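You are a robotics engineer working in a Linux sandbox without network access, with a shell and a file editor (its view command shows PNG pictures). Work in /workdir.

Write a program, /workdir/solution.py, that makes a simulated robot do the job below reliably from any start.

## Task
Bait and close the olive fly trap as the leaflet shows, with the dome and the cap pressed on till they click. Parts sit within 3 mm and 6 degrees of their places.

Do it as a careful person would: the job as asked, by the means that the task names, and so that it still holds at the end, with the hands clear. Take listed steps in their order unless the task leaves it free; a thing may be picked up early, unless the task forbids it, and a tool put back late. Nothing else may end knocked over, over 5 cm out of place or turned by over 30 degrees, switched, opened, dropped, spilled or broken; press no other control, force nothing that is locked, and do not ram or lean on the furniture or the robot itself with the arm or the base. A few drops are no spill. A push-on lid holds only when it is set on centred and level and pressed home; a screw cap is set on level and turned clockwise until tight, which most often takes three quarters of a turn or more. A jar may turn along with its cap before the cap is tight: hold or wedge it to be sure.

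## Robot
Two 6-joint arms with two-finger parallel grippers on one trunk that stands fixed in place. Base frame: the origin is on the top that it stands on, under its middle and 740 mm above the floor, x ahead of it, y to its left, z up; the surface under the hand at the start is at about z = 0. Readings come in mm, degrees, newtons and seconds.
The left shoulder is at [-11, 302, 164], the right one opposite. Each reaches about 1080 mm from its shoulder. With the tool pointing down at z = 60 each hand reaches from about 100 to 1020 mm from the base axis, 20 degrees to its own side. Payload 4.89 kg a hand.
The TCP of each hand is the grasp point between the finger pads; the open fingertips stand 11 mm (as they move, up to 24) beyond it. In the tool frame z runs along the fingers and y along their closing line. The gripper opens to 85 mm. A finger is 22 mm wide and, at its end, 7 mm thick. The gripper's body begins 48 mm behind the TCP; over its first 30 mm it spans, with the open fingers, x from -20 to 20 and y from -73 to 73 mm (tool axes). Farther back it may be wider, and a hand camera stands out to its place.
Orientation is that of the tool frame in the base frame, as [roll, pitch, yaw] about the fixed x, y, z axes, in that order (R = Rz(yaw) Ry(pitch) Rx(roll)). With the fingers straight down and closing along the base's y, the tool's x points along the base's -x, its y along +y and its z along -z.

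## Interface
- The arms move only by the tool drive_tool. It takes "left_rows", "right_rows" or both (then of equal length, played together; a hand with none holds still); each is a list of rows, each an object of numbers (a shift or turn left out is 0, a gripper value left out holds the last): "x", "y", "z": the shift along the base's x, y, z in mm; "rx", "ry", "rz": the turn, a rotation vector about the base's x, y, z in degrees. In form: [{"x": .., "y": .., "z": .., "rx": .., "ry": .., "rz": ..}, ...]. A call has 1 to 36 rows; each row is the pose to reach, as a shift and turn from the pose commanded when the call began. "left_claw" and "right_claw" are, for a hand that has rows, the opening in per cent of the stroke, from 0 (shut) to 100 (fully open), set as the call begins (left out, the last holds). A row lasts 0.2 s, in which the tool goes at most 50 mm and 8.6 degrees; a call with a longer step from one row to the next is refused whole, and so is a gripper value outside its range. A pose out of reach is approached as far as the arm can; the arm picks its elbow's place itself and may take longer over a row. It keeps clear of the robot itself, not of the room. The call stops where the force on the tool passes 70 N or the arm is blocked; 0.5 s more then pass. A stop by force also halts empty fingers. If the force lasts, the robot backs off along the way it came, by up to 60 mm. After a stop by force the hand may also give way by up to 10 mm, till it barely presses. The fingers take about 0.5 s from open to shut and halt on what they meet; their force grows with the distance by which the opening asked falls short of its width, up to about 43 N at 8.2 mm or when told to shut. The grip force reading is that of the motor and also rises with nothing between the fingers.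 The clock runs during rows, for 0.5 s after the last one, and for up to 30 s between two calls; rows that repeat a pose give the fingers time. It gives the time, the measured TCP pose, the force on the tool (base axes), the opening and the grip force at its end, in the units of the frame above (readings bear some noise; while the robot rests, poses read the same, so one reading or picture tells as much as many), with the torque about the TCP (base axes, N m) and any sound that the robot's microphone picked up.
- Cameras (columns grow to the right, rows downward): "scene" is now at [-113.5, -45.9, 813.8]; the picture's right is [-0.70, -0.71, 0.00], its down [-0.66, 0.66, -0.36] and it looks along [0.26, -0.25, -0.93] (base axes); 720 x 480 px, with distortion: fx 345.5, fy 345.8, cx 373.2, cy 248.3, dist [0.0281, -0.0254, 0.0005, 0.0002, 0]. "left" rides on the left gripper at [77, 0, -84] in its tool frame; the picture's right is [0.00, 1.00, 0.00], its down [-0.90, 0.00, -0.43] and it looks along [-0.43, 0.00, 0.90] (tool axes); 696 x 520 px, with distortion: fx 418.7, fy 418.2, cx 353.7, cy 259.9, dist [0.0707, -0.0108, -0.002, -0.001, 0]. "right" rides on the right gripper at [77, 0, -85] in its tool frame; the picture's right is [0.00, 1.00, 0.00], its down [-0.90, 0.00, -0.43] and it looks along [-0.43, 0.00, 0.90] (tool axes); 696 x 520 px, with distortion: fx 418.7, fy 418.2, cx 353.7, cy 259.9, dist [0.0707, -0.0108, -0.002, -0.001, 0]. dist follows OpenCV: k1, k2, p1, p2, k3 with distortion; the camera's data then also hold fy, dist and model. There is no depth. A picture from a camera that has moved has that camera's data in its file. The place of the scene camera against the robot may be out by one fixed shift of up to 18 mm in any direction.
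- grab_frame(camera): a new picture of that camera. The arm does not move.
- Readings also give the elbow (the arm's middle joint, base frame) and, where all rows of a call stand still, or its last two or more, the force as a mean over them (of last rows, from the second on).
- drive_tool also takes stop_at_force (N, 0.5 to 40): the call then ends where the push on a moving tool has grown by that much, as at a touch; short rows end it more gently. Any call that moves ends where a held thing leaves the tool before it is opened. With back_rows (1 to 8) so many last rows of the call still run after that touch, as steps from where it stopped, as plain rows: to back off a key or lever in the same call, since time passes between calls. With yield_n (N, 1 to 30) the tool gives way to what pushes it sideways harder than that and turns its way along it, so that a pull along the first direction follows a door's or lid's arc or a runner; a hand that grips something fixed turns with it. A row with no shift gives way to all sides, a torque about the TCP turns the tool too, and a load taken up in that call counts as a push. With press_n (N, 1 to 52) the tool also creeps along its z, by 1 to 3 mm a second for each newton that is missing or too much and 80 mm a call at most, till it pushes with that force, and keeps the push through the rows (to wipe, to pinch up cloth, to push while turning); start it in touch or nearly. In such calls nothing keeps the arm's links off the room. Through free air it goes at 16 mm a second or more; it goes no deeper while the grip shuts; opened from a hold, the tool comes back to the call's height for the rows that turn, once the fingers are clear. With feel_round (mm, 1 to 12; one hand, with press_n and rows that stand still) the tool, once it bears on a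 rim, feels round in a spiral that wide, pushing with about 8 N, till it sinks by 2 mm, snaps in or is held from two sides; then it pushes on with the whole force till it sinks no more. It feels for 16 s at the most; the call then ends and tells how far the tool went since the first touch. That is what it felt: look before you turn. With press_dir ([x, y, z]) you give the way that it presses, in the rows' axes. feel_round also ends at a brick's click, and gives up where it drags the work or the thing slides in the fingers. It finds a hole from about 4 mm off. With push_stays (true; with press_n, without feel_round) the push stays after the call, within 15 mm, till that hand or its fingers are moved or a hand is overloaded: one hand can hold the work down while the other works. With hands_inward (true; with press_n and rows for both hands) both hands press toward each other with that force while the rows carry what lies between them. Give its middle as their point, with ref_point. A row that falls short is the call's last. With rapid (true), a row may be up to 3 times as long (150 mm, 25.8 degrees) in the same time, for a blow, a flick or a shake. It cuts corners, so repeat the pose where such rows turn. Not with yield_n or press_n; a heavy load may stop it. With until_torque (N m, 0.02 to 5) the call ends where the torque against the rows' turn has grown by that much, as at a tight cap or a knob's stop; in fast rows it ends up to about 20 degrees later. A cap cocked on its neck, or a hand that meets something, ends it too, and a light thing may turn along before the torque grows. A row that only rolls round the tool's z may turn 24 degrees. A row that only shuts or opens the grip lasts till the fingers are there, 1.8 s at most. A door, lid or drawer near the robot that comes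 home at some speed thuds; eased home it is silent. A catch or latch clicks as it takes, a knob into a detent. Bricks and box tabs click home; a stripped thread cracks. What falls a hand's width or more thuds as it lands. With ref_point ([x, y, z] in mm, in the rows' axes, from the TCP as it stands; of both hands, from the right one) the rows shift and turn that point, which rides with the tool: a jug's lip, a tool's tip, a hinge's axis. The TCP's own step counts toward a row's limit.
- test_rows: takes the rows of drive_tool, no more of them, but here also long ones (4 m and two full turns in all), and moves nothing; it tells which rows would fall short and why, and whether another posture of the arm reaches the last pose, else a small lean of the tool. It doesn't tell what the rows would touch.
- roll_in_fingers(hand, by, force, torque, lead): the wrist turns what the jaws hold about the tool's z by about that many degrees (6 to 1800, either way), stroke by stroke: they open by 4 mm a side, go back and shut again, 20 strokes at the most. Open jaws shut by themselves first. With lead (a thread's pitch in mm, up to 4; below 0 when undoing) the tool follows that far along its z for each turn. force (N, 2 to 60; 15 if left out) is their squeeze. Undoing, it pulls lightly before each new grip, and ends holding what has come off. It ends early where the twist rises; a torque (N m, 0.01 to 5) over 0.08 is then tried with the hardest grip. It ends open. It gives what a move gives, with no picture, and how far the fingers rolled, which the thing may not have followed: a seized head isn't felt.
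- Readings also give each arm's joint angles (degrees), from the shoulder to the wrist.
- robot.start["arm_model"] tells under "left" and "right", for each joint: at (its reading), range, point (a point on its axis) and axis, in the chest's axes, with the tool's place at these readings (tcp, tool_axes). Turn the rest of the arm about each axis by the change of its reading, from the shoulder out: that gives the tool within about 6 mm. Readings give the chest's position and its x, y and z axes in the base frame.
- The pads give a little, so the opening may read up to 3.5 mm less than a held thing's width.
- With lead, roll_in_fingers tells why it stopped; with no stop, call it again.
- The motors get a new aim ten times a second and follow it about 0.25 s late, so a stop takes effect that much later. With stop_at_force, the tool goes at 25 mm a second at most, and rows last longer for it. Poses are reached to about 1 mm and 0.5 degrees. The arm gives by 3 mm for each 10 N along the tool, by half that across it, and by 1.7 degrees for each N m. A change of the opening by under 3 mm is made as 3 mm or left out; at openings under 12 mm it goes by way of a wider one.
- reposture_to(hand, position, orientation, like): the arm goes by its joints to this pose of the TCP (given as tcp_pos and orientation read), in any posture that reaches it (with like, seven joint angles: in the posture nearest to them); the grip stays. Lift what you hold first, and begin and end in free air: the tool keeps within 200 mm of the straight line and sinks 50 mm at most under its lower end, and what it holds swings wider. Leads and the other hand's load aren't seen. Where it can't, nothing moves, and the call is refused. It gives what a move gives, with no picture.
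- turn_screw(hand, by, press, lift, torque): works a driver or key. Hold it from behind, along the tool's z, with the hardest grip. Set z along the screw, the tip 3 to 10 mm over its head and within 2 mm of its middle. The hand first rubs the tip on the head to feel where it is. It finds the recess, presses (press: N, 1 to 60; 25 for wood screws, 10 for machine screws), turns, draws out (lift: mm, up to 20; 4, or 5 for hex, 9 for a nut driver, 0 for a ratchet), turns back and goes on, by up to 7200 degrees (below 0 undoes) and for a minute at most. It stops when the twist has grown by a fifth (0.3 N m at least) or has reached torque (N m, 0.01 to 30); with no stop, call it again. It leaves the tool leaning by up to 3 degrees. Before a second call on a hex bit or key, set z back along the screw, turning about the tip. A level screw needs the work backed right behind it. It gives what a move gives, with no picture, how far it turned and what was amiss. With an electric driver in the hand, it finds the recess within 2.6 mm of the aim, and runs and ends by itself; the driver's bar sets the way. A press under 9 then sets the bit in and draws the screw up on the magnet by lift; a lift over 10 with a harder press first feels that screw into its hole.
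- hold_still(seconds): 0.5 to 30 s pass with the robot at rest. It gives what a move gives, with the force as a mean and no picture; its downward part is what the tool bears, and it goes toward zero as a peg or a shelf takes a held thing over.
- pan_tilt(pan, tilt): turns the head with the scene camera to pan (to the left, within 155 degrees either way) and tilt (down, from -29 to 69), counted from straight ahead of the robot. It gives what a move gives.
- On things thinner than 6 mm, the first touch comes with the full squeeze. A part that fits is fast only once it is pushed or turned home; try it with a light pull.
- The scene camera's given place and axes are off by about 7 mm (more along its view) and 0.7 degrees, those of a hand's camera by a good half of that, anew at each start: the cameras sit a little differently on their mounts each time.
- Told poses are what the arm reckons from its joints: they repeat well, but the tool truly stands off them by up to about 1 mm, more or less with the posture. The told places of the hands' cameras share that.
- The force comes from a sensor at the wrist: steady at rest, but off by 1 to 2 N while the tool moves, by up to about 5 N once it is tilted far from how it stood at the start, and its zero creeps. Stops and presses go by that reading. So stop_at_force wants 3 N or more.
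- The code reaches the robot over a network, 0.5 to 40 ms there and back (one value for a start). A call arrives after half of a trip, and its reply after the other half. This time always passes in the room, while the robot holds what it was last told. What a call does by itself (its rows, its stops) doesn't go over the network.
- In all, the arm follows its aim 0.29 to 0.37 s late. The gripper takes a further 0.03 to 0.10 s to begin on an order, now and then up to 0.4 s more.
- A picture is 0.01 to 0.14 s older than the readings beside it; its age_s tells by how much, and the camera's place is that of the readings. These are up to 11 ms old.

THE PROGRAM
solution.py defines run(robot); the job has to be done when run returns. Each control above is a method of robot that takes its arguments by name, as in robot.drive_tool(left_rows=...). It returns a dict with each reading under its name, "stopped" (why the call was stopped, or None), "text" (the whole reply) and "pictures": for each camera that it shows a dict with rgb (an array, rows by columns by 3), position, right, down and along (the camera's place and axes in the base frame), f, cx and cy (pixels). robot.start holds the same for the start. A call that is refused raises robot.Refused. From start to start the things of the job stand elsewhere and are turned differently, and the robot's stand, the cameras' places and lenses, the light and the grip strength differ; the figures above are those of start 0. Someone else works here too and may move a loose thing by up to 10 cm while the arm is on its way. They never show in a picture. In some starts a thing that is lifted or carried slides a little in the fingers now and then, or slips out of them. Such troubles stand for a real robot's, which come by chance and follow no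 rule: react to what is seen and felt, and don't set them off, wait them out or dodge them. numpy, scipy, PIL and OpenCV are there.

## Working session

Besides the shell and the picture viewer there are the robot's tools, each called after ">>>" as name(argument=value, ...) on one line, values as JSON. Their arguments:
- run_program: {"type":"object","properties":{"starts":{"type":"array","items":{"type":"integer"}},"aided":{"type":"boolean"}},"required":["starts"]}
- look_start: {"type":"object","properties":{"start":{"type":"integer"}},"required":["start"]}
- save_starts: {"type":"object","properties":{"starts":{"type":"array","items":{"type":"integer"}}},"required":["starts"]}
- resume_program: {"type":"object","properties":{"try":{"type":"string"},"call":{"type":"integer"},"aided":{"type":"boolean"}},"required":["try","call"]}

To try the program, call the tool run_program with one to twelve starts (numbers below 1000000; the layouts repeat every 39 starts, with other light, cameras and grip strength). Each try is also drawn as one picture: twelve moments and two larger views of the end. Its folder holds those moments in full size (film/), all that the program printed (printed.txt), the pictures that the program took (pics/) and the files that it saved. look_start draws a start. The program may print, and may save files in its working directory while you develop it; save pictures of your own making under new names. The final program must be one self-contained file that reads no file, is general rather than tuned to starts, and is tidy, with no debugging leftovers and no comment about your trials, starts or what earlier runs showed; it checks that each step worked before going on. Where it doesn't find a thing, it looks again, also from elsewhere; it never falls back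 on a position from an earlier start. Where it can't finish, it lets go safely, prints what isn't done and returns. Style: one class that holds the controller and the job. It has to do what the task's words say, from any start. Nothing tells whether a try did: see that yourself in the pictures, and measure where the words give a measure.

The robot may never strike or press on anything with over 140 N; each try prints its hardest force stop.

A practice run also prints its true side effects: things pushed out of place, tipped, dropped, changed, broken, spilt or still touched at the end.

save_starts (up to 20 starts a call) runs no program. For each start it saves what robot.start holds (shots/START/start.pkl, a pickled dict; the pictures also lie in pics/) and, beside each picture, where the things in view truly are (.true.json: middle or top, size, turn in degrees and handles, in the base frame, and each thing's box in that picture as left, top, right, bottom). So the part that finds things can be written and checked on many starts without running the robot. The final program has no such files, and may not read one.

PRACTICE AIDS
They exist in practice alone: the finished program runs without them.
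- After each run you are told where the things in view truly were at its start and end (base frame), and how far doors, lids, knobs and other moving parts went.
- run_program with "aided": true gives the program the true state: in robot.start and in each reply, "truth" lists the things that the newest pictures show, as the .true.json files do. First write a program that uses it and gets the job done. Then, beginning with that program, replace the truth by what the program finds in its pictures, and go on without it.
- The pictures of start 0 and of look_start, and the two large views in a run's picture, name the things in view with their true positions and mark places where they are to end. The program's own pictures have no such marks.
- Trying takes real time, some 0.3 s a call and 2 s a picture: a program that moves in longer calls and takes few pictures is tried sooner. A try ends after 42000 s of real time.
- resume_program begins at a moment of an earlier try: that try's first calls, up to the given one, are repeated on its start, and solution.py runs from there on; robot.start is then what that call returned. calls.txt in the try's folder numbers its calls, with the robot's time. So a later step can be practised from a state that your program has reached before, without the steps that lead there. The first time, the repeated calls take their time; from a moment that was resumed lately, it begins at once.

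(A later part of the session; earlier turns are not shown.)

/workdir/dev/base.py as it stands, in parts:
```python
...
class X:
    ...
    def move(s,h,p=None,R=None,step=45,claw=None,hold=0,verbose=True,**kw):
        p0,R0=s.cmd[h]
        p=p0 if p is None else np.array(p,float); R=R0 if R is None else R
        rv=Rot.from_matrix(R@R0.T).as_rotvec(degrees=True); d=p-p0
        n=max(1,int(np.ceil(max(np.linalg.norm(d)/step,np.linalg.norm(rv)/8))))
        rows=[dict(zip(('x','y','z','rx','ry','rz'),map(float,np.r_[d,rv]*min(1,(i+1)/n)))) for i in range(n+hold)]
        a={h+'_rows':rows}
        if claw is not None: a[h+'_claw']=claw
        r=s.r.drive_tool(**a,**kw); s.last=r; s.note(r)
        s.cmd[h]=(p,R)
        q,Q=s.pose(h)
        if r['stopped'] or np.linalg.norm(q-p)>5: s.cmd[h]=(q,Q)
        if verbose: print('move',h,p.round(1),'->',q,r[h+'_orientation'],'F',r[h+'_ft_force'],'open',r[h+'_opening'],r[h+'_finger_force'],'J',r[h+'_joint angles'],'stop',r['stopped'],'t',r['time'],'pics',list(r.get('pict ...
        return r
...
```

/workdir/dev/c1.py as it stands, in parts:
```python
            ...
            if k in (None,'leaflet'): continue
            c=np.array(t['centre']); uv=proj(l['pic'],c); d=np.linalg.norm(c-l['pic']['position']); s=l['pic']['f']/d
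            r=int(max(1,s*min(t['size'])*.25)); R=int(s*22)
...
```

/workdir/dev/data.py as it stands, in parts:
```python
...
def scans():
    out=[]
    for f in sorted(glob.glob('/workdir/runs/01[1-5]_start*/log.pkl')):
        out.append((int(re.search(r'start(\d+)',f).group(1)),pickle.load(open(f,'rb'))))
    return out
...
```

View /workdir/dev/sheet.jpg

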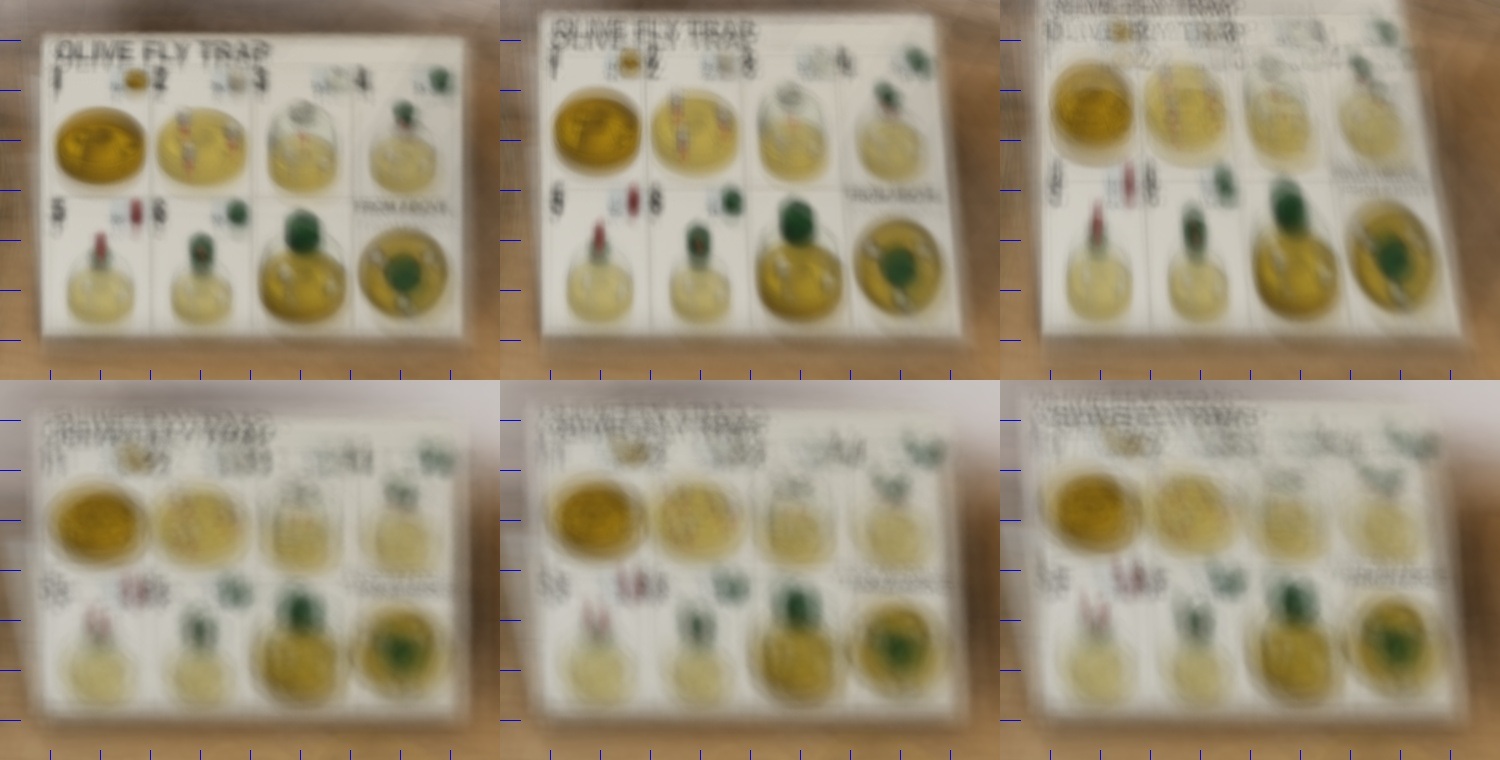

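```bash
cd /workdir; cat > dev/p0_head.py <<'E'
"""Bait and close the olive fly trap.

Tablets go into the bowl's cups, the dome is snapped on, basket and lure go into its neck and
the cap is snapped on. Lengths are in mm, angles in degrees and forces in N.

Every part is a turned shape, so its pose is a foot (the middle of its underside) and an axis.
A tool pose is a pair (place, axes).
"""
from types import SimpleNamespace

import cv2
import numpy as np
from scipy.optimize import least_squares
from scipy.spatial.transform import Rotation

UP = np.array([0.0, 0.0, 1.0])

# Half sections (radius, height), running outward along the underside and back over the top.
SECTIONS = {
    'bowl': [(26, 0), (66.5, 0), (66.5, 34), (63, 34), (63, 41), (61, 43), (59, 43), (59, 4),
             (29, 4), (18.2, 42), (15.2, 42)],
    'cup': [(13.6, 0), (13.6, 8), (10.8, 8), (10.8, 0)],
    'tablet': [(0, 0), (9, 0), (10, 1), (10, 21), (9, 22), (0, 22)],
    'dome': [(63, 0), (66.8, 0), (66.8, 20), (65.3, 34), (61, 47), (49, 63.6), (36, 70), (22, 72),
             (22, 81), (28, 81), (28, 85), (22, 85), (22, 93), (20, 95), (16, 95), (16, 70)],
    'basket': [(0, 0), (14, 0), (15, 1), (15, 30), (21.2, 30), (21.2, 38), (12, 38), (12, 4), (0, 4)],
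    'lure': [(0, 0), (9, 0), (10, 1), (10, 43), (9, 44), (0, 44)],
    'cap': [(22, 0), (26.5, 0), (25.4, 12), (25.4, 32), (24, 35), (0, 39), (0, 30), (22, 30)],
}
COLOURS = {'bowl': 'yellow', 'tablet': 'white', 'dome': 'white', 'basket': 'green',
           'lure': 'red', 'cap': 'green'}


def turn(axis, degrees):
    """Rotation matrix about an axis."""
    return Rotation.from_rotvec(np.multiply(axis, degrees), degrees=True).as_matrix()


def unit(vector):
    return vector / (np.linalg.norm(vector, axis=-1, keepdims=True) + 1e-9)


def bearing(degrees):
    """Level unit vector, or one for each angle."""
    angle = np.radians(degrees)
    return np.stack([np.cos(angle), np.sin(angle), 0 * angle], -1)


def direction(vector):
    """Angle of a vector seen from above."""
    return np.degrees(np.arctan2(vector[..., 1], vector[..., 0]))


def wrap(degrees):
    return (degrees + 180) % 360 - 180


def upright_to(axis):
    """Smallest rotation that takes the vertical to the axis."""
    across = np.cross(UP, axis) + [1e-7, 0, 0]
    return turn(unit(across), np.degrees(np.arccos(np.clip(axis[2], -1, 1))))


def part_at(kind, foot, axis=UP):
    return SimpleNamespace(kind=kind, foot=np.array(foot, float), axis=np.array(axis, float))


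def extent(kind):
    """Radius and height."""
    return np.max(SECTIONS[kind], axis=0)


def middle(part):
    return part.foot + part.axis * extent(part.kind)[1] / 2


def fingertip(opening):
    """How far the fingertips stand beyond the TCP."""
    return np.sqrt(56.8 ** 2 - (opening / 2 - 5.5) ** 2) - 32.1


E
cat > dev/p2_see.py <<'E'
    # ------------------------------------------------------------------ seeing

    def make_view(self, camera, picture):
        """A picture with its camera, its colour masks and the pixels free of the fingers."""
        left, _, right = np.linalg.svd(np.column_stack([picture[k] for k in ('right', 'down', 'along')]))
        rgb = cv2.GaussianBlur(np.asarray(picture['rgb'], np.float32), (0, 0), 0.7)
        view = SimpleNamespace(
            camera=camera, place=np.array(picture['position'], float), axes=left @ right,
            focus=np.array([picture['f'], picture['fy']]), dist=picture['dist'],
            centre=np.array([picture['cx'], picture['cy']]), tone=np.sqrt(rgb + 6))
        r, g, b = np.log(rgb + 6).transpose(2, 0, 1)
        warm, gold = r - g, g - b
        wood = (warm > 0.12) & (warm < 0.5) & (gold > 0.25) & (gold < 0.9) & (g > 4.2)
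        if wood.mean() > 0.1:
            self.wood[camera] = np.median(warm[wood]), np.median(gold[wood])
        warm, gold = warm - self.wood[camera][0], gold - self.wood[camera][1]
        view.masks = {
            'wood': (warm + gold > -0.25) & (warm > -0.13) & (warm < 0.4) & (gold < 0.6),
            'white': (warm + gold < -0.35) & (warm > -0.5) & (warm < 0) & (g > 4.0),
            'green': warm < -0.55,
            'red': (warm > 0.5) & (warm - gold > 0.55),
            'yellow': (gold > 0.6) & (warm > -0.4) & (warm < 0.45),
            'print': gold - warm > 0.17}
        view.free = np.ones(g.shape, np.uint8)
        if camera != 'scene':
            place, axes = self.measured(camera)
            opening = self.reading[camera + '_opening']
            y, z = opening / 2, fingertip(opening)
            corners = np.array([(x, *corner) for x in (-12, 12) for corner in (
                (y - 1, z + 1), (y + 9, z + 1), (y + 20, z - 14), (75, -40), (y - 1, -40))])
            for side in (1, -1):
                pixels = self.project(view, place + (corners * [1, side, 1]) @ axes.T)
                cv2.fillConvexPoly(view.free, cv2.convexHull(pixels.astype(np.int32)), 0)
        return view

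    def eye(self, view, mount=None):
        """Place and axes of a view's camera, with the error of its mount taken out."""
        mount = self.mounts[view.camera] if mount is None else mount
        if view.camera == 'scene':
            return view.place + mount[:3], view.axes
        return view.place + view.axes @ mount[:3], view.axes @ turn(mount[3:], 1)

    def project(self, view, points, mount=None):
        place, axes = self.eye(view, mount)
        local = (points - place) @ axes
        flat = np.clip(local[..., :2] / np.maximum(local[..., 2:], 1), -2, 2)
        x, y = flat[..., 0], flat[..., 1]
        k1, k2, p1, p2, k3 = view.dist
        rr = np.minimum(x * x + y * y, 2)
        gain = 1 + rr * (k1 + rr * (k2 + rr * k3))
        return view.centre + view.focus * np.stack(
            [x * gain + 2 * p1 * x * y + p2 * (rr + 2 * x * x),
             y * gain + 2 * p2 * x * y + p1 * (rr + 2 * y * y)], -1)

    @staticmethod
    def sample(image, pixels):
        """Values of an image at pixels given as rows by columns by 2; zero outside it."""
        return cv2.remap(image.astype(np.float32), pixels.astype(np.float32), None, cv2.INTER_LINEAR)

    def silhouette(self, view, part):
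        """Convex outline of a part in a view."""
        rings = np.concatenate([r * bearing(np.arange(0, 360, 15)) + z * UP for r, z in SECTIONS[part.kind]])
        pixels = self.project(view, part.foot + rings @ upright_to(part.axis).T)
        return cv2.convexHull(pixels.astype(np.float32))[:, 0]

    def overlap(self, view, part):
        """How a part's outline covers the pixels of its colour; None if it is mostly unseen."""
        outline = self.silhouette(view, part)
        area = cv2.contourArea(outline)
        band = int(np.clip(np.sqrt(area) / 6, 2, 20) + 0.5)
        low = np.maximum(outline.min(0).astype(int) - band - 1, 0)
        high = np.maximum(outline.max(0).astype(int) + band + 2, 0)
        window = np.s_[low[1]:high[1], low[0]:high[0]]
        free = view.free[window] > 0
        if area < 10 or free.sum() < area / 2:
            return None
        shape = cv2.fillConvexPoly(np.zeros(free.shape, np.uint8), ((outline - low) * 16).astype(np.int32), 1, shift=4)
        grown = cv2.distanceTransform(1 - shape, cv2.DIST_L2, 3) <= band
        inside, around = free & (shape > 0), free & grown & (shape == 0)
        colour, wood = view.masks[COLOURS[part.kind]][window], view.masks['wood'][window]
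        if inside.sum() < area / 2 or not around.any():
            return None
        blob = colour & grown & free
        drift = np.argwhere(blob).mean(0) - np.argwhere(inside).mean(0) if blob.any() else np.zeros(2)
        return SimpleNamespace(
            score=colour[inside].mean() - colour[around].mean(), drift=drift[::-1],
            seen=inside.sum() / area, bare=wood[inside].mean(), ground=wood[around].mean())

    def centre_on(self, view, part):
        """Slide a part level until its outline covers its colour; gives it with its overlap."""
        for _ in range(10):
            cover = self.overlap(view, part)
            if cover is None or np.linalg.norm(cover.drift) < 0.25:
                break
            pixels = self.project(view, middle(part) + np.array([[0, 0, 0], [1, 0, 0], [0, 1, 0]]))
            step = np.linalg.lstsq((pixels[1:] - pixels[0]).T, cover.drift, rcond=None)[0]
            part = part_at(part.kind, part.foot + np.r_[step, 0], part.axis)
        part.cover = cover
        return part

    def spot(self, view, kind, floor=0):
        """All the parts of one kind that a view shows standing at a height, best first."""
        radius, height = extent(kind)
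        cell = max(2.5, radius / 10)
        x, y = np.meshgrid(np.arange(-250, 850, cell), np.arange(-800, 750, cell))
        grid = np.stack([x, y, np.full(x.shape, floor + height * 0.45)], -1)
        plan = self.sample(view.masks[COLOURS[kind]] * view.free, self.project(view, grid))
        spread = radius / cell
        blobs = cv2.GaussianBlur(plan, (0, 0), spread * 0.6) - cv2.GaussianBlur(plan, (0, 0), spread * 1.5)
        peaks = (blobs > 0.2) & (blobs == cv2.dilate(blobs, np.ones((9, 9))))
        found = [self.centre_on(view, part_at(kind, [*at[:2], floor]))
                 for at in grid[peaks][np.argsort(-blobs[peaks])][:25]]
        found = [p for p in found if p.cover and p.cover.score > 0.55 and p.cover.ground > 0.4]
        return sorted(found, key=lambda p: -p.cover.score)

    def spot_leaflet(self, view):
        """Middle of the leaflet's front edge, the way it leans back, and how well that fits."""
        printed = [(-150, 195), (-49, 193), (52, 180), (153, 180), (-150, 48), (-49, 46), (52, 55), (153, 45)]
        blank = [(s, t) for s in (-200, -100, 0, 103, 203) for t in (15, 100, 165)]
        marks = {'print': [(t / 2, -s, t * 0.866) for s, t in printed],
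                 'white': [(t / 2, -s, t * 0.866) for s, t in blank],
                 'wood': [(-20, s, 0) for s in range(-200, 201, 50)]}
        soft = {name: cv2.GaussianBlur(view.masks[name].astype(np.float32), (0, 0), 2.5) for name in marks}

        def best(xs, ys, yaws):
            feet = np.stack(np.meshgrid(xs, ys, [0]), -1).reshape(-1, 1, 3)
            scores = np.array([sum(
                self.sample(soft[name], self.project(view, feet + points @ turn(UP, yaw).T)).mean(1)
                for name, points in marks.items()) for yaw in yaws])
            i, j = np.unravel_index(scores.argmax(), scores.shape)
            return feet[j, 0], yaws[i], scores[i, j] / 3

        foot, yaw, _ = best(np.arange(200, 750, 16), np.arange(-500, 500, 16), np.arange(-60, 80, 5))
        steps = np.arange(-15, 16, 3)
        foot, yaw, score = best(foot[0] + steps, foot[1] + steps, yaw + steps / 3)
        return SimpleNamespace(foot=foot, back=bearing(yaw), score=score)

    @staticmethod
    def edges(part, eye):
        """Points and directions, in the part's own frame, of the edges that an eye can see."""
        section = np.array(SECTIONS[part.kind], float)
        run = np.roll(section, -1, 0) - section
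        normal = unit(run[:, ::-1] * [1, -1])
        eye = (eye - part.foot) @ upright_to(part.axis)
        away, toward = np.hypot(*eye[:2]) + 1e-6, direction(eye)
        lean = normal[:, 1] * (eye[2] - section[:, 1]) - normal[:, 0] * section[:, 0]
        points, ways = [], []
        for i, (r, z) in enumerate(section):
            angles = np.arange(0, 360, 4 if r > 30 else 7.5)
            before, after = (normal[j, 0] * away * np.cos(np.radians(angles)) + lean[j] > 0 for j in (i - 1, i))
            sharp = normal[i] @ normal[i - 1] < 0.5
            convex = run[i - 1, 0] * run[i, 1] > run[i - 1, 1] * run[i, 0]
            angles = toward + angles[((before != after) | (before & sharp)) & convex & (r > 0)]
            points.append(r * bearing(angles) + z * UP)
            ways.append(bearing(angles + 90))
            length = np.linalg.norm(run[i])
            if length > 3 and r > 0 and abs(lean[i]) < abs(normal[i, 0]) * away:
                along = section[i] + np.arange(1, length - 0.9, 2)[:, None] * run[i] / length
                for side in (1, -1):
                    out = bearing(toward + side * np.degrees(np.arccos(-lean[i] / normal[i, 0] / away)))
                    points.append(along[:, :1] * out + along[:, 1:] * UP)
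                    ways.append(np.tile((run[i, 0] * out + run[i, 1] * UP) / length, (len(along), 1)))
        points, ways = np.concatenate(points), np.concatenate(ways)
        seen = ~TrapJob.hidden(part.kind, points, eye)
        return points[seen], ways[seen]

    @staticmethod
    def hidden(kind, points, eye):
        """Which points a part hides from an eye, all in the part's own frame."""
        solid = cv2.fillPoly(np.zeros((420, 300), np.uint8), [np.int32(np.array(SECTIONS[kind]) * 4) + [0, 8]], 1)
        rays = points[:, None] + unit(eye - points)[:, None] * np.arange(2, 100, 1.5)[:, None]
        cells = np.stack([np.hypot(rays[..., 0], rays[..., 1]), rays[..., 2] + 2], -1) * 4
        return TrapJob.sample(cv2.erode(solid, np.ones((3, 3))), cells).max(1) > 0.5

    def trace(self, view, part, reach, others=()):
        """Pair the part's edge points with the picture's edges, up to some mm away."""
        eye = self.eye(view)[0]
        local, ways = self.edges(part, eye)
        axes = upright_to(part.axis)
        points = part.foot + local @ axes.T
        pixels = self.project(view, points)
        normals = unit(self.project(view, points + 0.1 * ways @ axes.T) - pixels)[:, ::-1] * [1, -1]
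        reach = max(reach * view.focus[0] / np.linalg.norm(middle(part) - eye), 1.5)
        steps = np.arange(-reach - 1.5, reach + 1.6, 0.5)
        lines = pixels[:, None] + normals[:, None] * steps[:, None]
        tone = sum(self.sample(view.tone, lines + k * normals[:, None, ::-1] * [1, -1]) for k in (-1, 0, 1)) / 3
        change = tone[:, 4:] - tone[:, :-4]
        slope = np.linalg.norm(change - 0.6 * change.mean(2, keepdims=True), axis=2)
        steps, inner = steps[3:-3], slope[:, 1:-1]
        crest = (inner >= slope[:, :-2]) & (inner > slope[:, 2:])
        worth = crest * np.minimum(inner, 1.5) * np.exp(-(steps / reach) ** 2)
        rows, k = np.arange(len(points)), worth.argmax(1)
        a, b, c = slope[rows, k], slope[rows, k + 1], slope[rows, k + 2]
        shift = steps[k] + 0.25 * (c - a) / np.maximum(2 * b - a - c, 1e-6)
        usable = self.sample(view.free, lines[:, [0, -1]]).min(1) > 0.99
        for other in others:
            frame = upright_to(other.axis)
            usable &= ~self.hidden(other.kind, (points - other.foot) @ frame, (eye - other.foot) @ frame)
        weight = np.clip(b / 0.8, 0, 1) * (worth[rows, k] > 0.08)
        return SimpleNamespace(
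            local=local[usable], normals=normals[usable], weight=weight[usable],
            pixels=(pixels + normals * np.clip(shift, -reach, reach)[:, None])[usable])

    def refine(self, views, part, slack, reaches=(4, 2, 1), others=(), mount_slack=(0,) * 6):
        """Fit a part's edges to views of one camera, and that camera's mount where it has slack.

        The slack says how far the part may be off: along x, y, z and tipped about x and y.
        The fitted part carries the share of its edges that the pictures bear out.
        """
        camera, pivot = views[0].camera, middle(part)
        slack = np.r_[slack, mount_slack]
        free, start = slack > 0, self.mounts[camera]

        def unpack(values):
            change = np.zeros(11)
            change[free] = values * slack[free]
            tip = turn([change[3], change[4], 0], 1)
            return part_at(part.kind, pivot + change[:3] + tip @ (part.foot - pivot), tip @ part.axis), start + change[5:]

        def misses(values):
            moved, mount = unpack(values)
            axes = upright_to(moved.axis)
            return np.concatenate([
                ((self.project(view, moved.foot + t.local @ axes.T, mount) - t.pixels) * t.normals).sum(1)
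                for view, t in zip(views, traces)])

        values, fitted = np.zeros(free.sum()), part
        for reach in reaches:
            traces = [self.trace(view, fitted, reach, others) for view in views]
            weight = np.concatenate([t.weight for t in traces])
            for scale in (2 * reach, reach, reach):
                trust = weight / np.sqrt(1 + (misses(values) / scale) ** 2) / (1 + reach)
                values = least_squares(lambda v: np.r_[misses(v) * trust, v], values, method='lm').x
            fitted, self.mounts[camera] = unpack(values)
        fitted.support = np.sum((abs(misses(values)) < 1.2) & (weight > 0.2)) / max(len(weight), 20)
        return fitted

E
cat > dev/vis.py <<'E'
import sys; sys.path.insert(0,'/workdir/dev')
src=open('/workdir/dev/p0_head.py').read()+'''class TrapJob:
    def __init__(self):
        self.mounts={c:np.zeros(6) for c in ('left','right','scene')}; self.wood={c:(.24,.41) for c in self.mounts}
    def measured(self,h):
        return np.array(self.reading[h+'_tcp_pos']),Rotation.from_euler('xyz',self.reading[h+'_orientation'],degrees=True).as_matrix()
    def load(self,l):
        self.reading=l['state']; v=self.make_view(l['cam'],l['pic']); v.rgb=l['pic']['rgb']; return v
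'''+open('/workdir/dev/p2_see.py').read()
exec(compile(src,'sol','exec'))
def overlay(J,v,parts,size=520,others=()):
    pts=np.concatenate([J.silhouette(v,p) for p in parts]); c=(pts.min(0)+pts.max(0))/2; h=(pts.max(0)-pts.min(0)).max()/2+8; s=size/2/h
    M=np.array([[s,0,size/2-s*c[0]],[0,s,size/2-s*c[1]]]); im=cv2.warpAffine(np.ascontiguousarray(v.rgb[:,:,::-1]),M,(size,size),flags=cv2.INTER_CUBIC)
    im=(255*(im/255.)**.7).astype(np.uint8)
    for p in parts:
        t=J.trace(v,p,1,[o for o in others if o is not p]); uv=J.project(v,p.foot+t.local@upright_to(p.axis).T)
        for q,m,w in zip(uv,((uv-t.pixels)*t.normals).sum(1),t.weight):
            cv2.circle(im,tuple(((q-c)*s+size/2).round().astype(int)),1,(255,0,0) if abs(m)<1.2 and w>.2 else (255,0,255),-1)
    return im
def sheet(ims,cols):
    while len(ims)%cols: ims.append(ims[0]*0)
    cv2.imwrite('/workdir/dev/sheet.jpg',np.vstack([np.hstack(ims[i:i+cols]) for i in range(0,len(ims),cols)]),[1,92])
E
cat > dev/t1.py <<'E'
from vis import *; from data import *; import time
Lay=pickle.load(open('/workdir/dev/lay.pkl','rb'))
sc={}; 
for n,L in scans():
    J=TrapJob()
    for idx in (0,3):
        t0=time.time(); v=J.load(L[idx]); msg=''
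        T=[(KIND.get(t['name']),np.array(t['centre'][:2])) for t in L[idx]['truth']]; used=set()
        for k in COLOURS:
            for p in J.spot(v,k):
                d=[np.linalg.norm(c-p.foot[:2]) if kk==k else 1e3 for kk,c in T]; i=np.argmin(d)
                if d[i]<40: used.add(i); sc.setdefault((k,idx),[]).append((p.cover.score,p.cover.ground,d[i]))
                else: msg+=f' FP {k} {p.foot[:2].round()} {p.cover.score:.2f} {p.cover.ground:.2f};'
        if idx==0:
            msg+=''.join(f' MISS {k} {c};' for i,(k,c) in enumerate(T) if k in COLOURS and i not in used)
            lf=J.spot_leaflet(v); _,c,yaw=[u for u in Lay[n%39] if u[0]=='leaflet'][0]
            sc.setdefault(('leaf',0),[]).append((lf.score,abs(wrap(direction(lf.back)-yaw-90)),np.linalg.norm((lf.foot+96.5*lf.back)[:2]-c)))
        if msg: print(n,idx,msg,round(time.time()-t0,2))
for k in sorted(sc):
    r=np.array(sc[k]); print(k,len(r),*[np.percentile(r[:,i],[0,50,100]).round(2) for i in range(3)])
E
cd dev; python3 t1.py 2>&1 | tail -60 | cut -c1-220
```

```text
39 3  FP tablet [ 536. -502.] 0.68 0.51; FP cap [160.  39.] 0.59 1.00; 0.21
41 0  FP dome [  55. -409.] 0.62 0.71; 0.41
44 0  FP dome [  48. -400.] 0.56 0.67; 0.43
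48 0  FP tablet [ 661. -185.] 0.58 0.42; FP cap [  30. -109.] 0.55 1.00; 0.42
49 3  FP basket [ 597. -330.] 0.78 0.45; 0.21
52 0  FP tablet [ 614. -213.] 0.62 0.52; 0.42
53 0  FP tablet [ 596. -182.] 0.57 0.45; 0.42
54 0  FP tablet [ 603. -133.] 0.56 0.50; 0.43
55 0  FP tablet [ 622. -176.] 0.60 0.50; 0.45
59 3  FP basket [ 543. -338.] 0.58 0.67; 0.22
60 0  FP tablet [ 546. -170.] 0.55 0.54; 0.44
61 3  FP cap [  73. -271.] 0.62 0.98; 0.22
69 3  FP tablet [ 546. -694.] 0.66 0.42; 0.24
71 0  FP dome [  61. -416.] 0.68 0.66; 0.43
71 3  FP tablet [ 552. -711.] 0.61 0.42; 0.23
72 0  FP tablet [ 626. -158.] 0.58 0.53; 0.39
74 0  FP tablet [ 578. -172.] 0.55 0.48; 0.42
77 3  FP cap [127. -49.] 0.64 0.99; 0.23
85 0  FP dome [  48. -417.] 0.65 0.65; 0.41
('basket', 0) 38 [0.62 0.74 0.85] [0.73 0.87 1.  ] [ 3.61 11.06 24.91]
('basket', 3) 29 [0.69 0.78 0.86] [0.87 0.94 0.99] [ 1.51  5.74 14.42]
('bowl', 0) 38 [0.78 0.9  0.95] [0.87 0.99 1.  ] [ 1.94 10.99 24.86]
('bowl', 3) 37 [0.84 0.89 0.93] [0.95 0.99 1.  ] [ 0.58  6.66 13.49]
('cap', 0) 38 [0.67 0.78 0.86] [0.81 0.92 0.99] [ 1.45 11.78 33.25]
('cap', 3) 34 [0.78 0.84 0.93] [0.83 0.95 0.99] [ 0.89  6.52 14.67]
('dome', 0) 38 [0.75 0.9  0.96] [0.8 1.  1. ] [ 0.52 12.07 24.5 ]
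('dome', 3) 36 [0.85 0.93 0.96] [0.97 1.   1.  ] [ 0.81  5.37 15.94]
('leaf', 0) 38 [0.76 0.89 0.94] [0. 2. 3.] [ 3.24 10.59 24.63]
('lure', 0) 39 [0.62 0.71 0.81] [0.96 1.   1.  ] [ 0.33 11.63 19.73]
('lure', 3) 44 [0.7  0.81 0.89] [0.93 1.   1.  ] [ 1.12  5.85 12.67]
('tablet', 0) 114 [0.64 0.87 0.97] [0.71 0.93 1.  ] [ 3.38 11.26 26.3 ]
('tablet', 3) 99 [0.74 0.9  0.97] [0.47 0.93 1.  ] [ 0.72  5.25 17.5 ]
```

```bash
cd /workdir/dev; sed -i "s/'white': (warm + gold < -0.35) & (warm > -0.5) & (warm < 0) & (g > 4.0),/'white': (warm + gold < -0.35) \& (warm > -0.42) \& (warm < 0) \& (g > 4.0),/" p2_see.py
cat > t2.py <<'E'
from vis import *; import pickle,time
np.set_printoptions(precision=2,suppress=True,linewidth=150)
L=pickle.load(open('/workdir/runs/005_start3/log.pkl','rb'))
print({k:v for k,v in L[0]['pic'].items() if k!='rgb'})
J=TrapJob(); V=[J.load(l) for l in L]
MS=(4,4,4,.5,.5,.5)
for ids in ([0,1,2],[0,1,2,6],[3,4,5,6],range(8)):
    J.mounts['right']=np.zeros(6); t0=time.time()
    b=J.spot(V[ids[-1]],'bowl')[0]
    b=J.refine([V[i] for i in ids],b,(10,10,0,0,0),(8,6,4,2,1),mount_slack=MS)
    print(list(ids),J.mounts['right'],b.foot,round(b.support,2),round(time.time()-t0,1))
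J.mounts['right']=np.array([-0.49,0.88,-5.38,0.14,0.34,-0.41])
ims=[]
for k,ids in (('bowl',[0,3,26]),('dome',[8,9,27]),('cap',[11,12,23]),('lure',[14,24]),('basket',[17,25]),('tablet',[20,21])):
    p=J.spot(V[ids[0]],k)[0]; c=p.foot
    for i in ids:
        q=J.refine([V[i]],p,(5,5,0,0,0)); print(k,i,c,q.foot,round(q.support,2)); ims.append(overlay(J,V[i],[q],380))
sheet(ims,5)
E
python3 t2.py
```

```text
{'position': array([154.4, 106.6, 159.7]), 'right': array([ 1., -0., -0.]), 'down': array([-0.  , -0.9 ,  0.43]), 'along': array([-0.  , -0.43, -0.9 ]), 'f': 418.7, 'cx': 353.7, 'cy': 259.9, 'fy': 418.2, 'dist': array([ 0.07, -0.01, -0.  , -0.  ,  0.  ]), 'model': 'radial', 'age_s': 0.03}
[0, 1, 2] [ 0.13  0.84 -5.63  0.15  0.1   0.03] [154.53  29.51   0.  ] 0.8 0.3
[0, 1, 2, 6] [-0.19  0.92 -5.66  0.17  0.22  0.11] [154.53  29.5    0.  ] 0.8 0.3
[3, 4, 5, 6] [-0.83  1.14 -5.69  0.22  0.47 -0.62] [154.52  29.6    0.  ] 0.77 0.3
[0, 1, 2, 3, 4, 5, 6, 7] [-0.96  0.94 -5.67  0.17  0.47 -0.42] [154.53  29.55   0.  ] 0.79 0.5
bowl 0 [154.12  27.57   0.  ] [154.65  29.43   0.  ] 0.76
bowl 3 [154.12  27.57   0.  ] [154.68  29.73   0.  ] 0.68
bowl 26 [154.12  27.57   0.  ] [154.4   29.41   0.  ] 0.75
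dome 8 [ 143.59 -185.75    0.  ] [ 143.63 -185.23    0.  ] 0.63
dome 9 [ 143.59 -185.75    0.  ] [ 143.46 -185.2     0.  ] 0.61
dome 27 [ 143.59 -185.75    0.  ] [ 142.59 -185.13    0.  ] 0.62
cap 11 [ 380.44 -292.84    0.  ] [ 380.5  -291.78    0.  ] 0.6
cap 12 [ 380.44 -292.84    0.  ] [ 380.8  -291.82    0.  ] 0.59
cap 23 [ 380.44 -292.84    0.  ] [ 380.44 -292.84    0.  ] 0.0
lure 14 [341.12 -73.92   0.  ] [341.04 -73.94   0.  ] 0.92
lure 24 [341.12 -73.92   0.  ] [340.76 -73.33   0.  ] 0.73
basket 17 [318.57 231.12   0.  ] [318.55 231.5    0.  ] 0.72
basket 25 [318.57 231.12   0.  ] [318.81 232.5    0.  ] 0.83
tablet 20 [360.53 159.42   0.  ] [360.54 159.44   0.  ] 1.0
tablet 21 [360.53 159.42   0.  ] [360.27 159.44   0.  ] 1.0
```

View /workdir/dev/sheet.jpg

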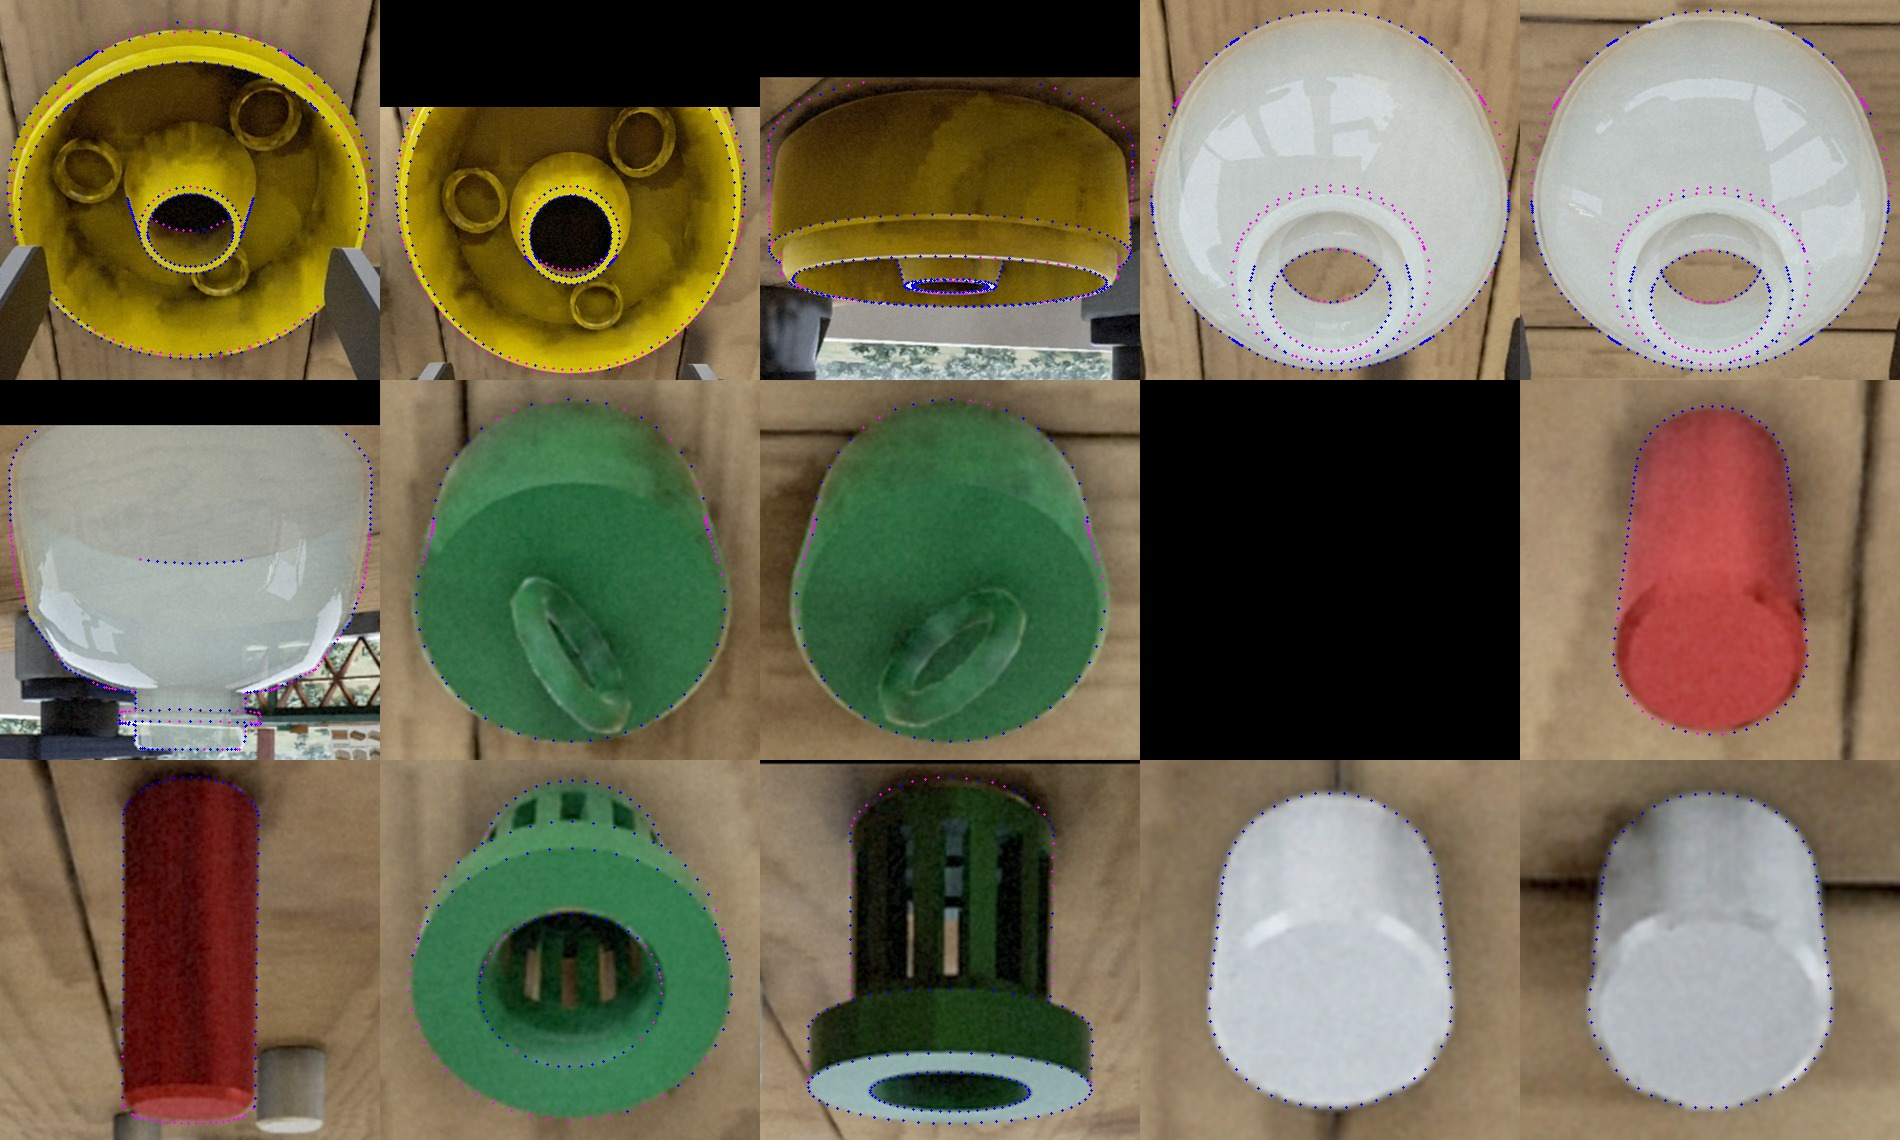

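```bash
cd /workdir/dev; cat > t3.py <<'E'
from vis import *; import pickle,time
np.set_printoptions(precision=2,suppress=True,linewidth=150)
L=pickle.load(open('/workdir/runs/005_start3/log.pkl','rb'))
J=TrapJob(); V=[J.load(l) for l in L]
J.mounts['right']=np.array([-0.49,0.88,-5.38,0.14,0.34,-0.41])
SECTIONS['bowl']=[(26, 0), (61,0),(65.5, 12), (66.5, 34), (63, 34), (63, 41), (61, 43), (59, 43), (59, 4),(29, 4), (18.2, 42), (15.2, 42)]
SECTIONS['dome']=[(63, 0), (66.8, 0), (66.5, 12), (64.3, 34), (61, 47), (49, 63.6), (36, 70), (22, 72),(22, 81), (26.5, 81), (26.5, 85), (22, 85), (22, 93), (20, 95), (16, 95), (16, 70)]
ims=[]
for k,ids in (('bowl',[0,1,2,3,4,5,6,7,26,26]),('dome',[8,9,10,27]),('cap',[11,12,13]),('lure',[14,15,16,24]),('basket',[17,18,19,25]),('tablet',[20,21,22]),('cup',[0,1,2,3,4,5,6,7])):
    vs=[V[i] for i in ids]
    if k=='cup': p=part_at('cup',bowl.foot+44*bearing(-101+30+120)+4*UP); oth=[bowl]
    else: p=J.spot(vs[0],k)[0]; oth=[]
    for it in range(4):
        p=J.refine(vs,p,(5,5,0,0,0),others=oth); S=np.array(SECTIONS[k],float); n=len(S); D=[]
        for v in vs:
            t=J.trace(v,p,2 if it<2 else 1,oth); rz=np.c_[np.hypot(*t.local[:,:2].T),t.local[:,2]]
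            run=np.roll(S,-1,0)-S; f=np.clip(((rz[:,None]-S)*run).sum(2)/(run**2).sum(1),0,1); d=np.linalg.norm(S+f[...,None]*run-rz[:,None],axis=2)
            i=d.argmin(1); f=f[np.arange(len(i)),i]; D.append((v,t,i,f[:,None],bearing(direction(t.local))))
        def res(x):
            T=S+x[2:].reshape(-1,2); out=[]
            for v,t,i,f,b in D:
                rz=T[i]*(1-f)+T[(i+1)%n]*f
                out.append(((J.project(v,p.foot+[*x[:2],0]+rz[:,:1]*b+rz[:,1:]*UP)-t.pixels)*t.normals).sum(1)*t.weight)
            w=np.ones((n,2))*1.5; w[S[:,1]==0,1]=30; w[S[:,0]==0,0]=30
            return np.r_[np.concatenate(out),x[2:]*w.ravel()]
        x=least_squares(res,np.zeros(2+2*n),loss='soft_l1',f_scale=.7).x
        SECTIONS[k]=[tuple(a) for a in (S+x[2:].reshape(-1,2)).round(1).tolist()]
    p=J.refine(vs,p,(5,5,0,0,0),others=oth); print(k,p.foot,round(p.support,2),SECTIONS[k])
    if k=='bowl': bowl=p
    if k=='cup': print(np.linalg.norm((p.foot-bowl.foot)[:2]),direction(p.foot-bowl.foot))
    if k in('bowl','dome','cup'): ims+=[overlay(J,vs[0],[p],600,oth),overlay(J,vs[-1 if k!='cup' else 3],[p],600,oth)]
sheet(ims,3)
E
python3 t3.py
```

```text
bowl [154.5   29.59   0.  ] 0.88 [(26.7, 0.0), (61.7, 0.9), (64.7, 8.1), (66.5, 33.9), (62.7, 34.0), (61.9, 41.9), (61.3, 42.6), (58.8, 43.1), (57.2, 4.0), (29.1, 4.0), (18.2, 42.1), (15.1, 42.1)]
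dome [ 143.49 -185.24    0.  ] 0.89 [(64.6, 0.0), (66.6, 0.0), (66.8, 11.6), (63.1, 33.8), (61.2, 46.2), (48.5, 63.7), (35.8, 68.7), (21.8, 73.3), (22.7, 81.3), (26.2, 82.2), (26.9, 85.4), (21.9, 85.3), (21.9, 93.3), (20.4, 95.6), (16.0, 94.2), (15.8, 71.3)]
cap [ 380.73 -291.93    0.  ] 0.96 [(22.0, -0.0), (26.3, 0.0), (26.3, 12.9), (26.1, 29.8), (24.1, 34.7), (0.0, 39.0), (0.0, 30.0), (22.0, 30.0)]
lure [340.95 -74.32   0.  ] 0.99 [(-0.0, -0.0), (8.0, 0.0), (9.9, 1.3), (9.8, 42.2), (8.5, 43.7), (0.0, 44.0)]
basket [318.73 231.92   0.  ] 0.93 [(0.0, -0.0), (12.8, 0.0), (14.6, 1.4), (14.5, 30.0), (20.8, 29.9), (20.9, 38.0), (12.2, 38.2), (12.6, 4.0), (0.0, 4.0)]
tablet [360.41 159.42   0.  ] 0.99 [(-0.0, -0.0), (9.0, -0.0), (10.1, 1.1), (10.1, 20.9), (9.0, 22.0), (0.0, 22.0)]
cup [183.63  62.68   4.  ] 0.81 [(13.5, -0.0), (13.6, 7.8), (10.5, 6.9), (10.6, 0.0)]
44.083573326521595 48.64822289082011
```

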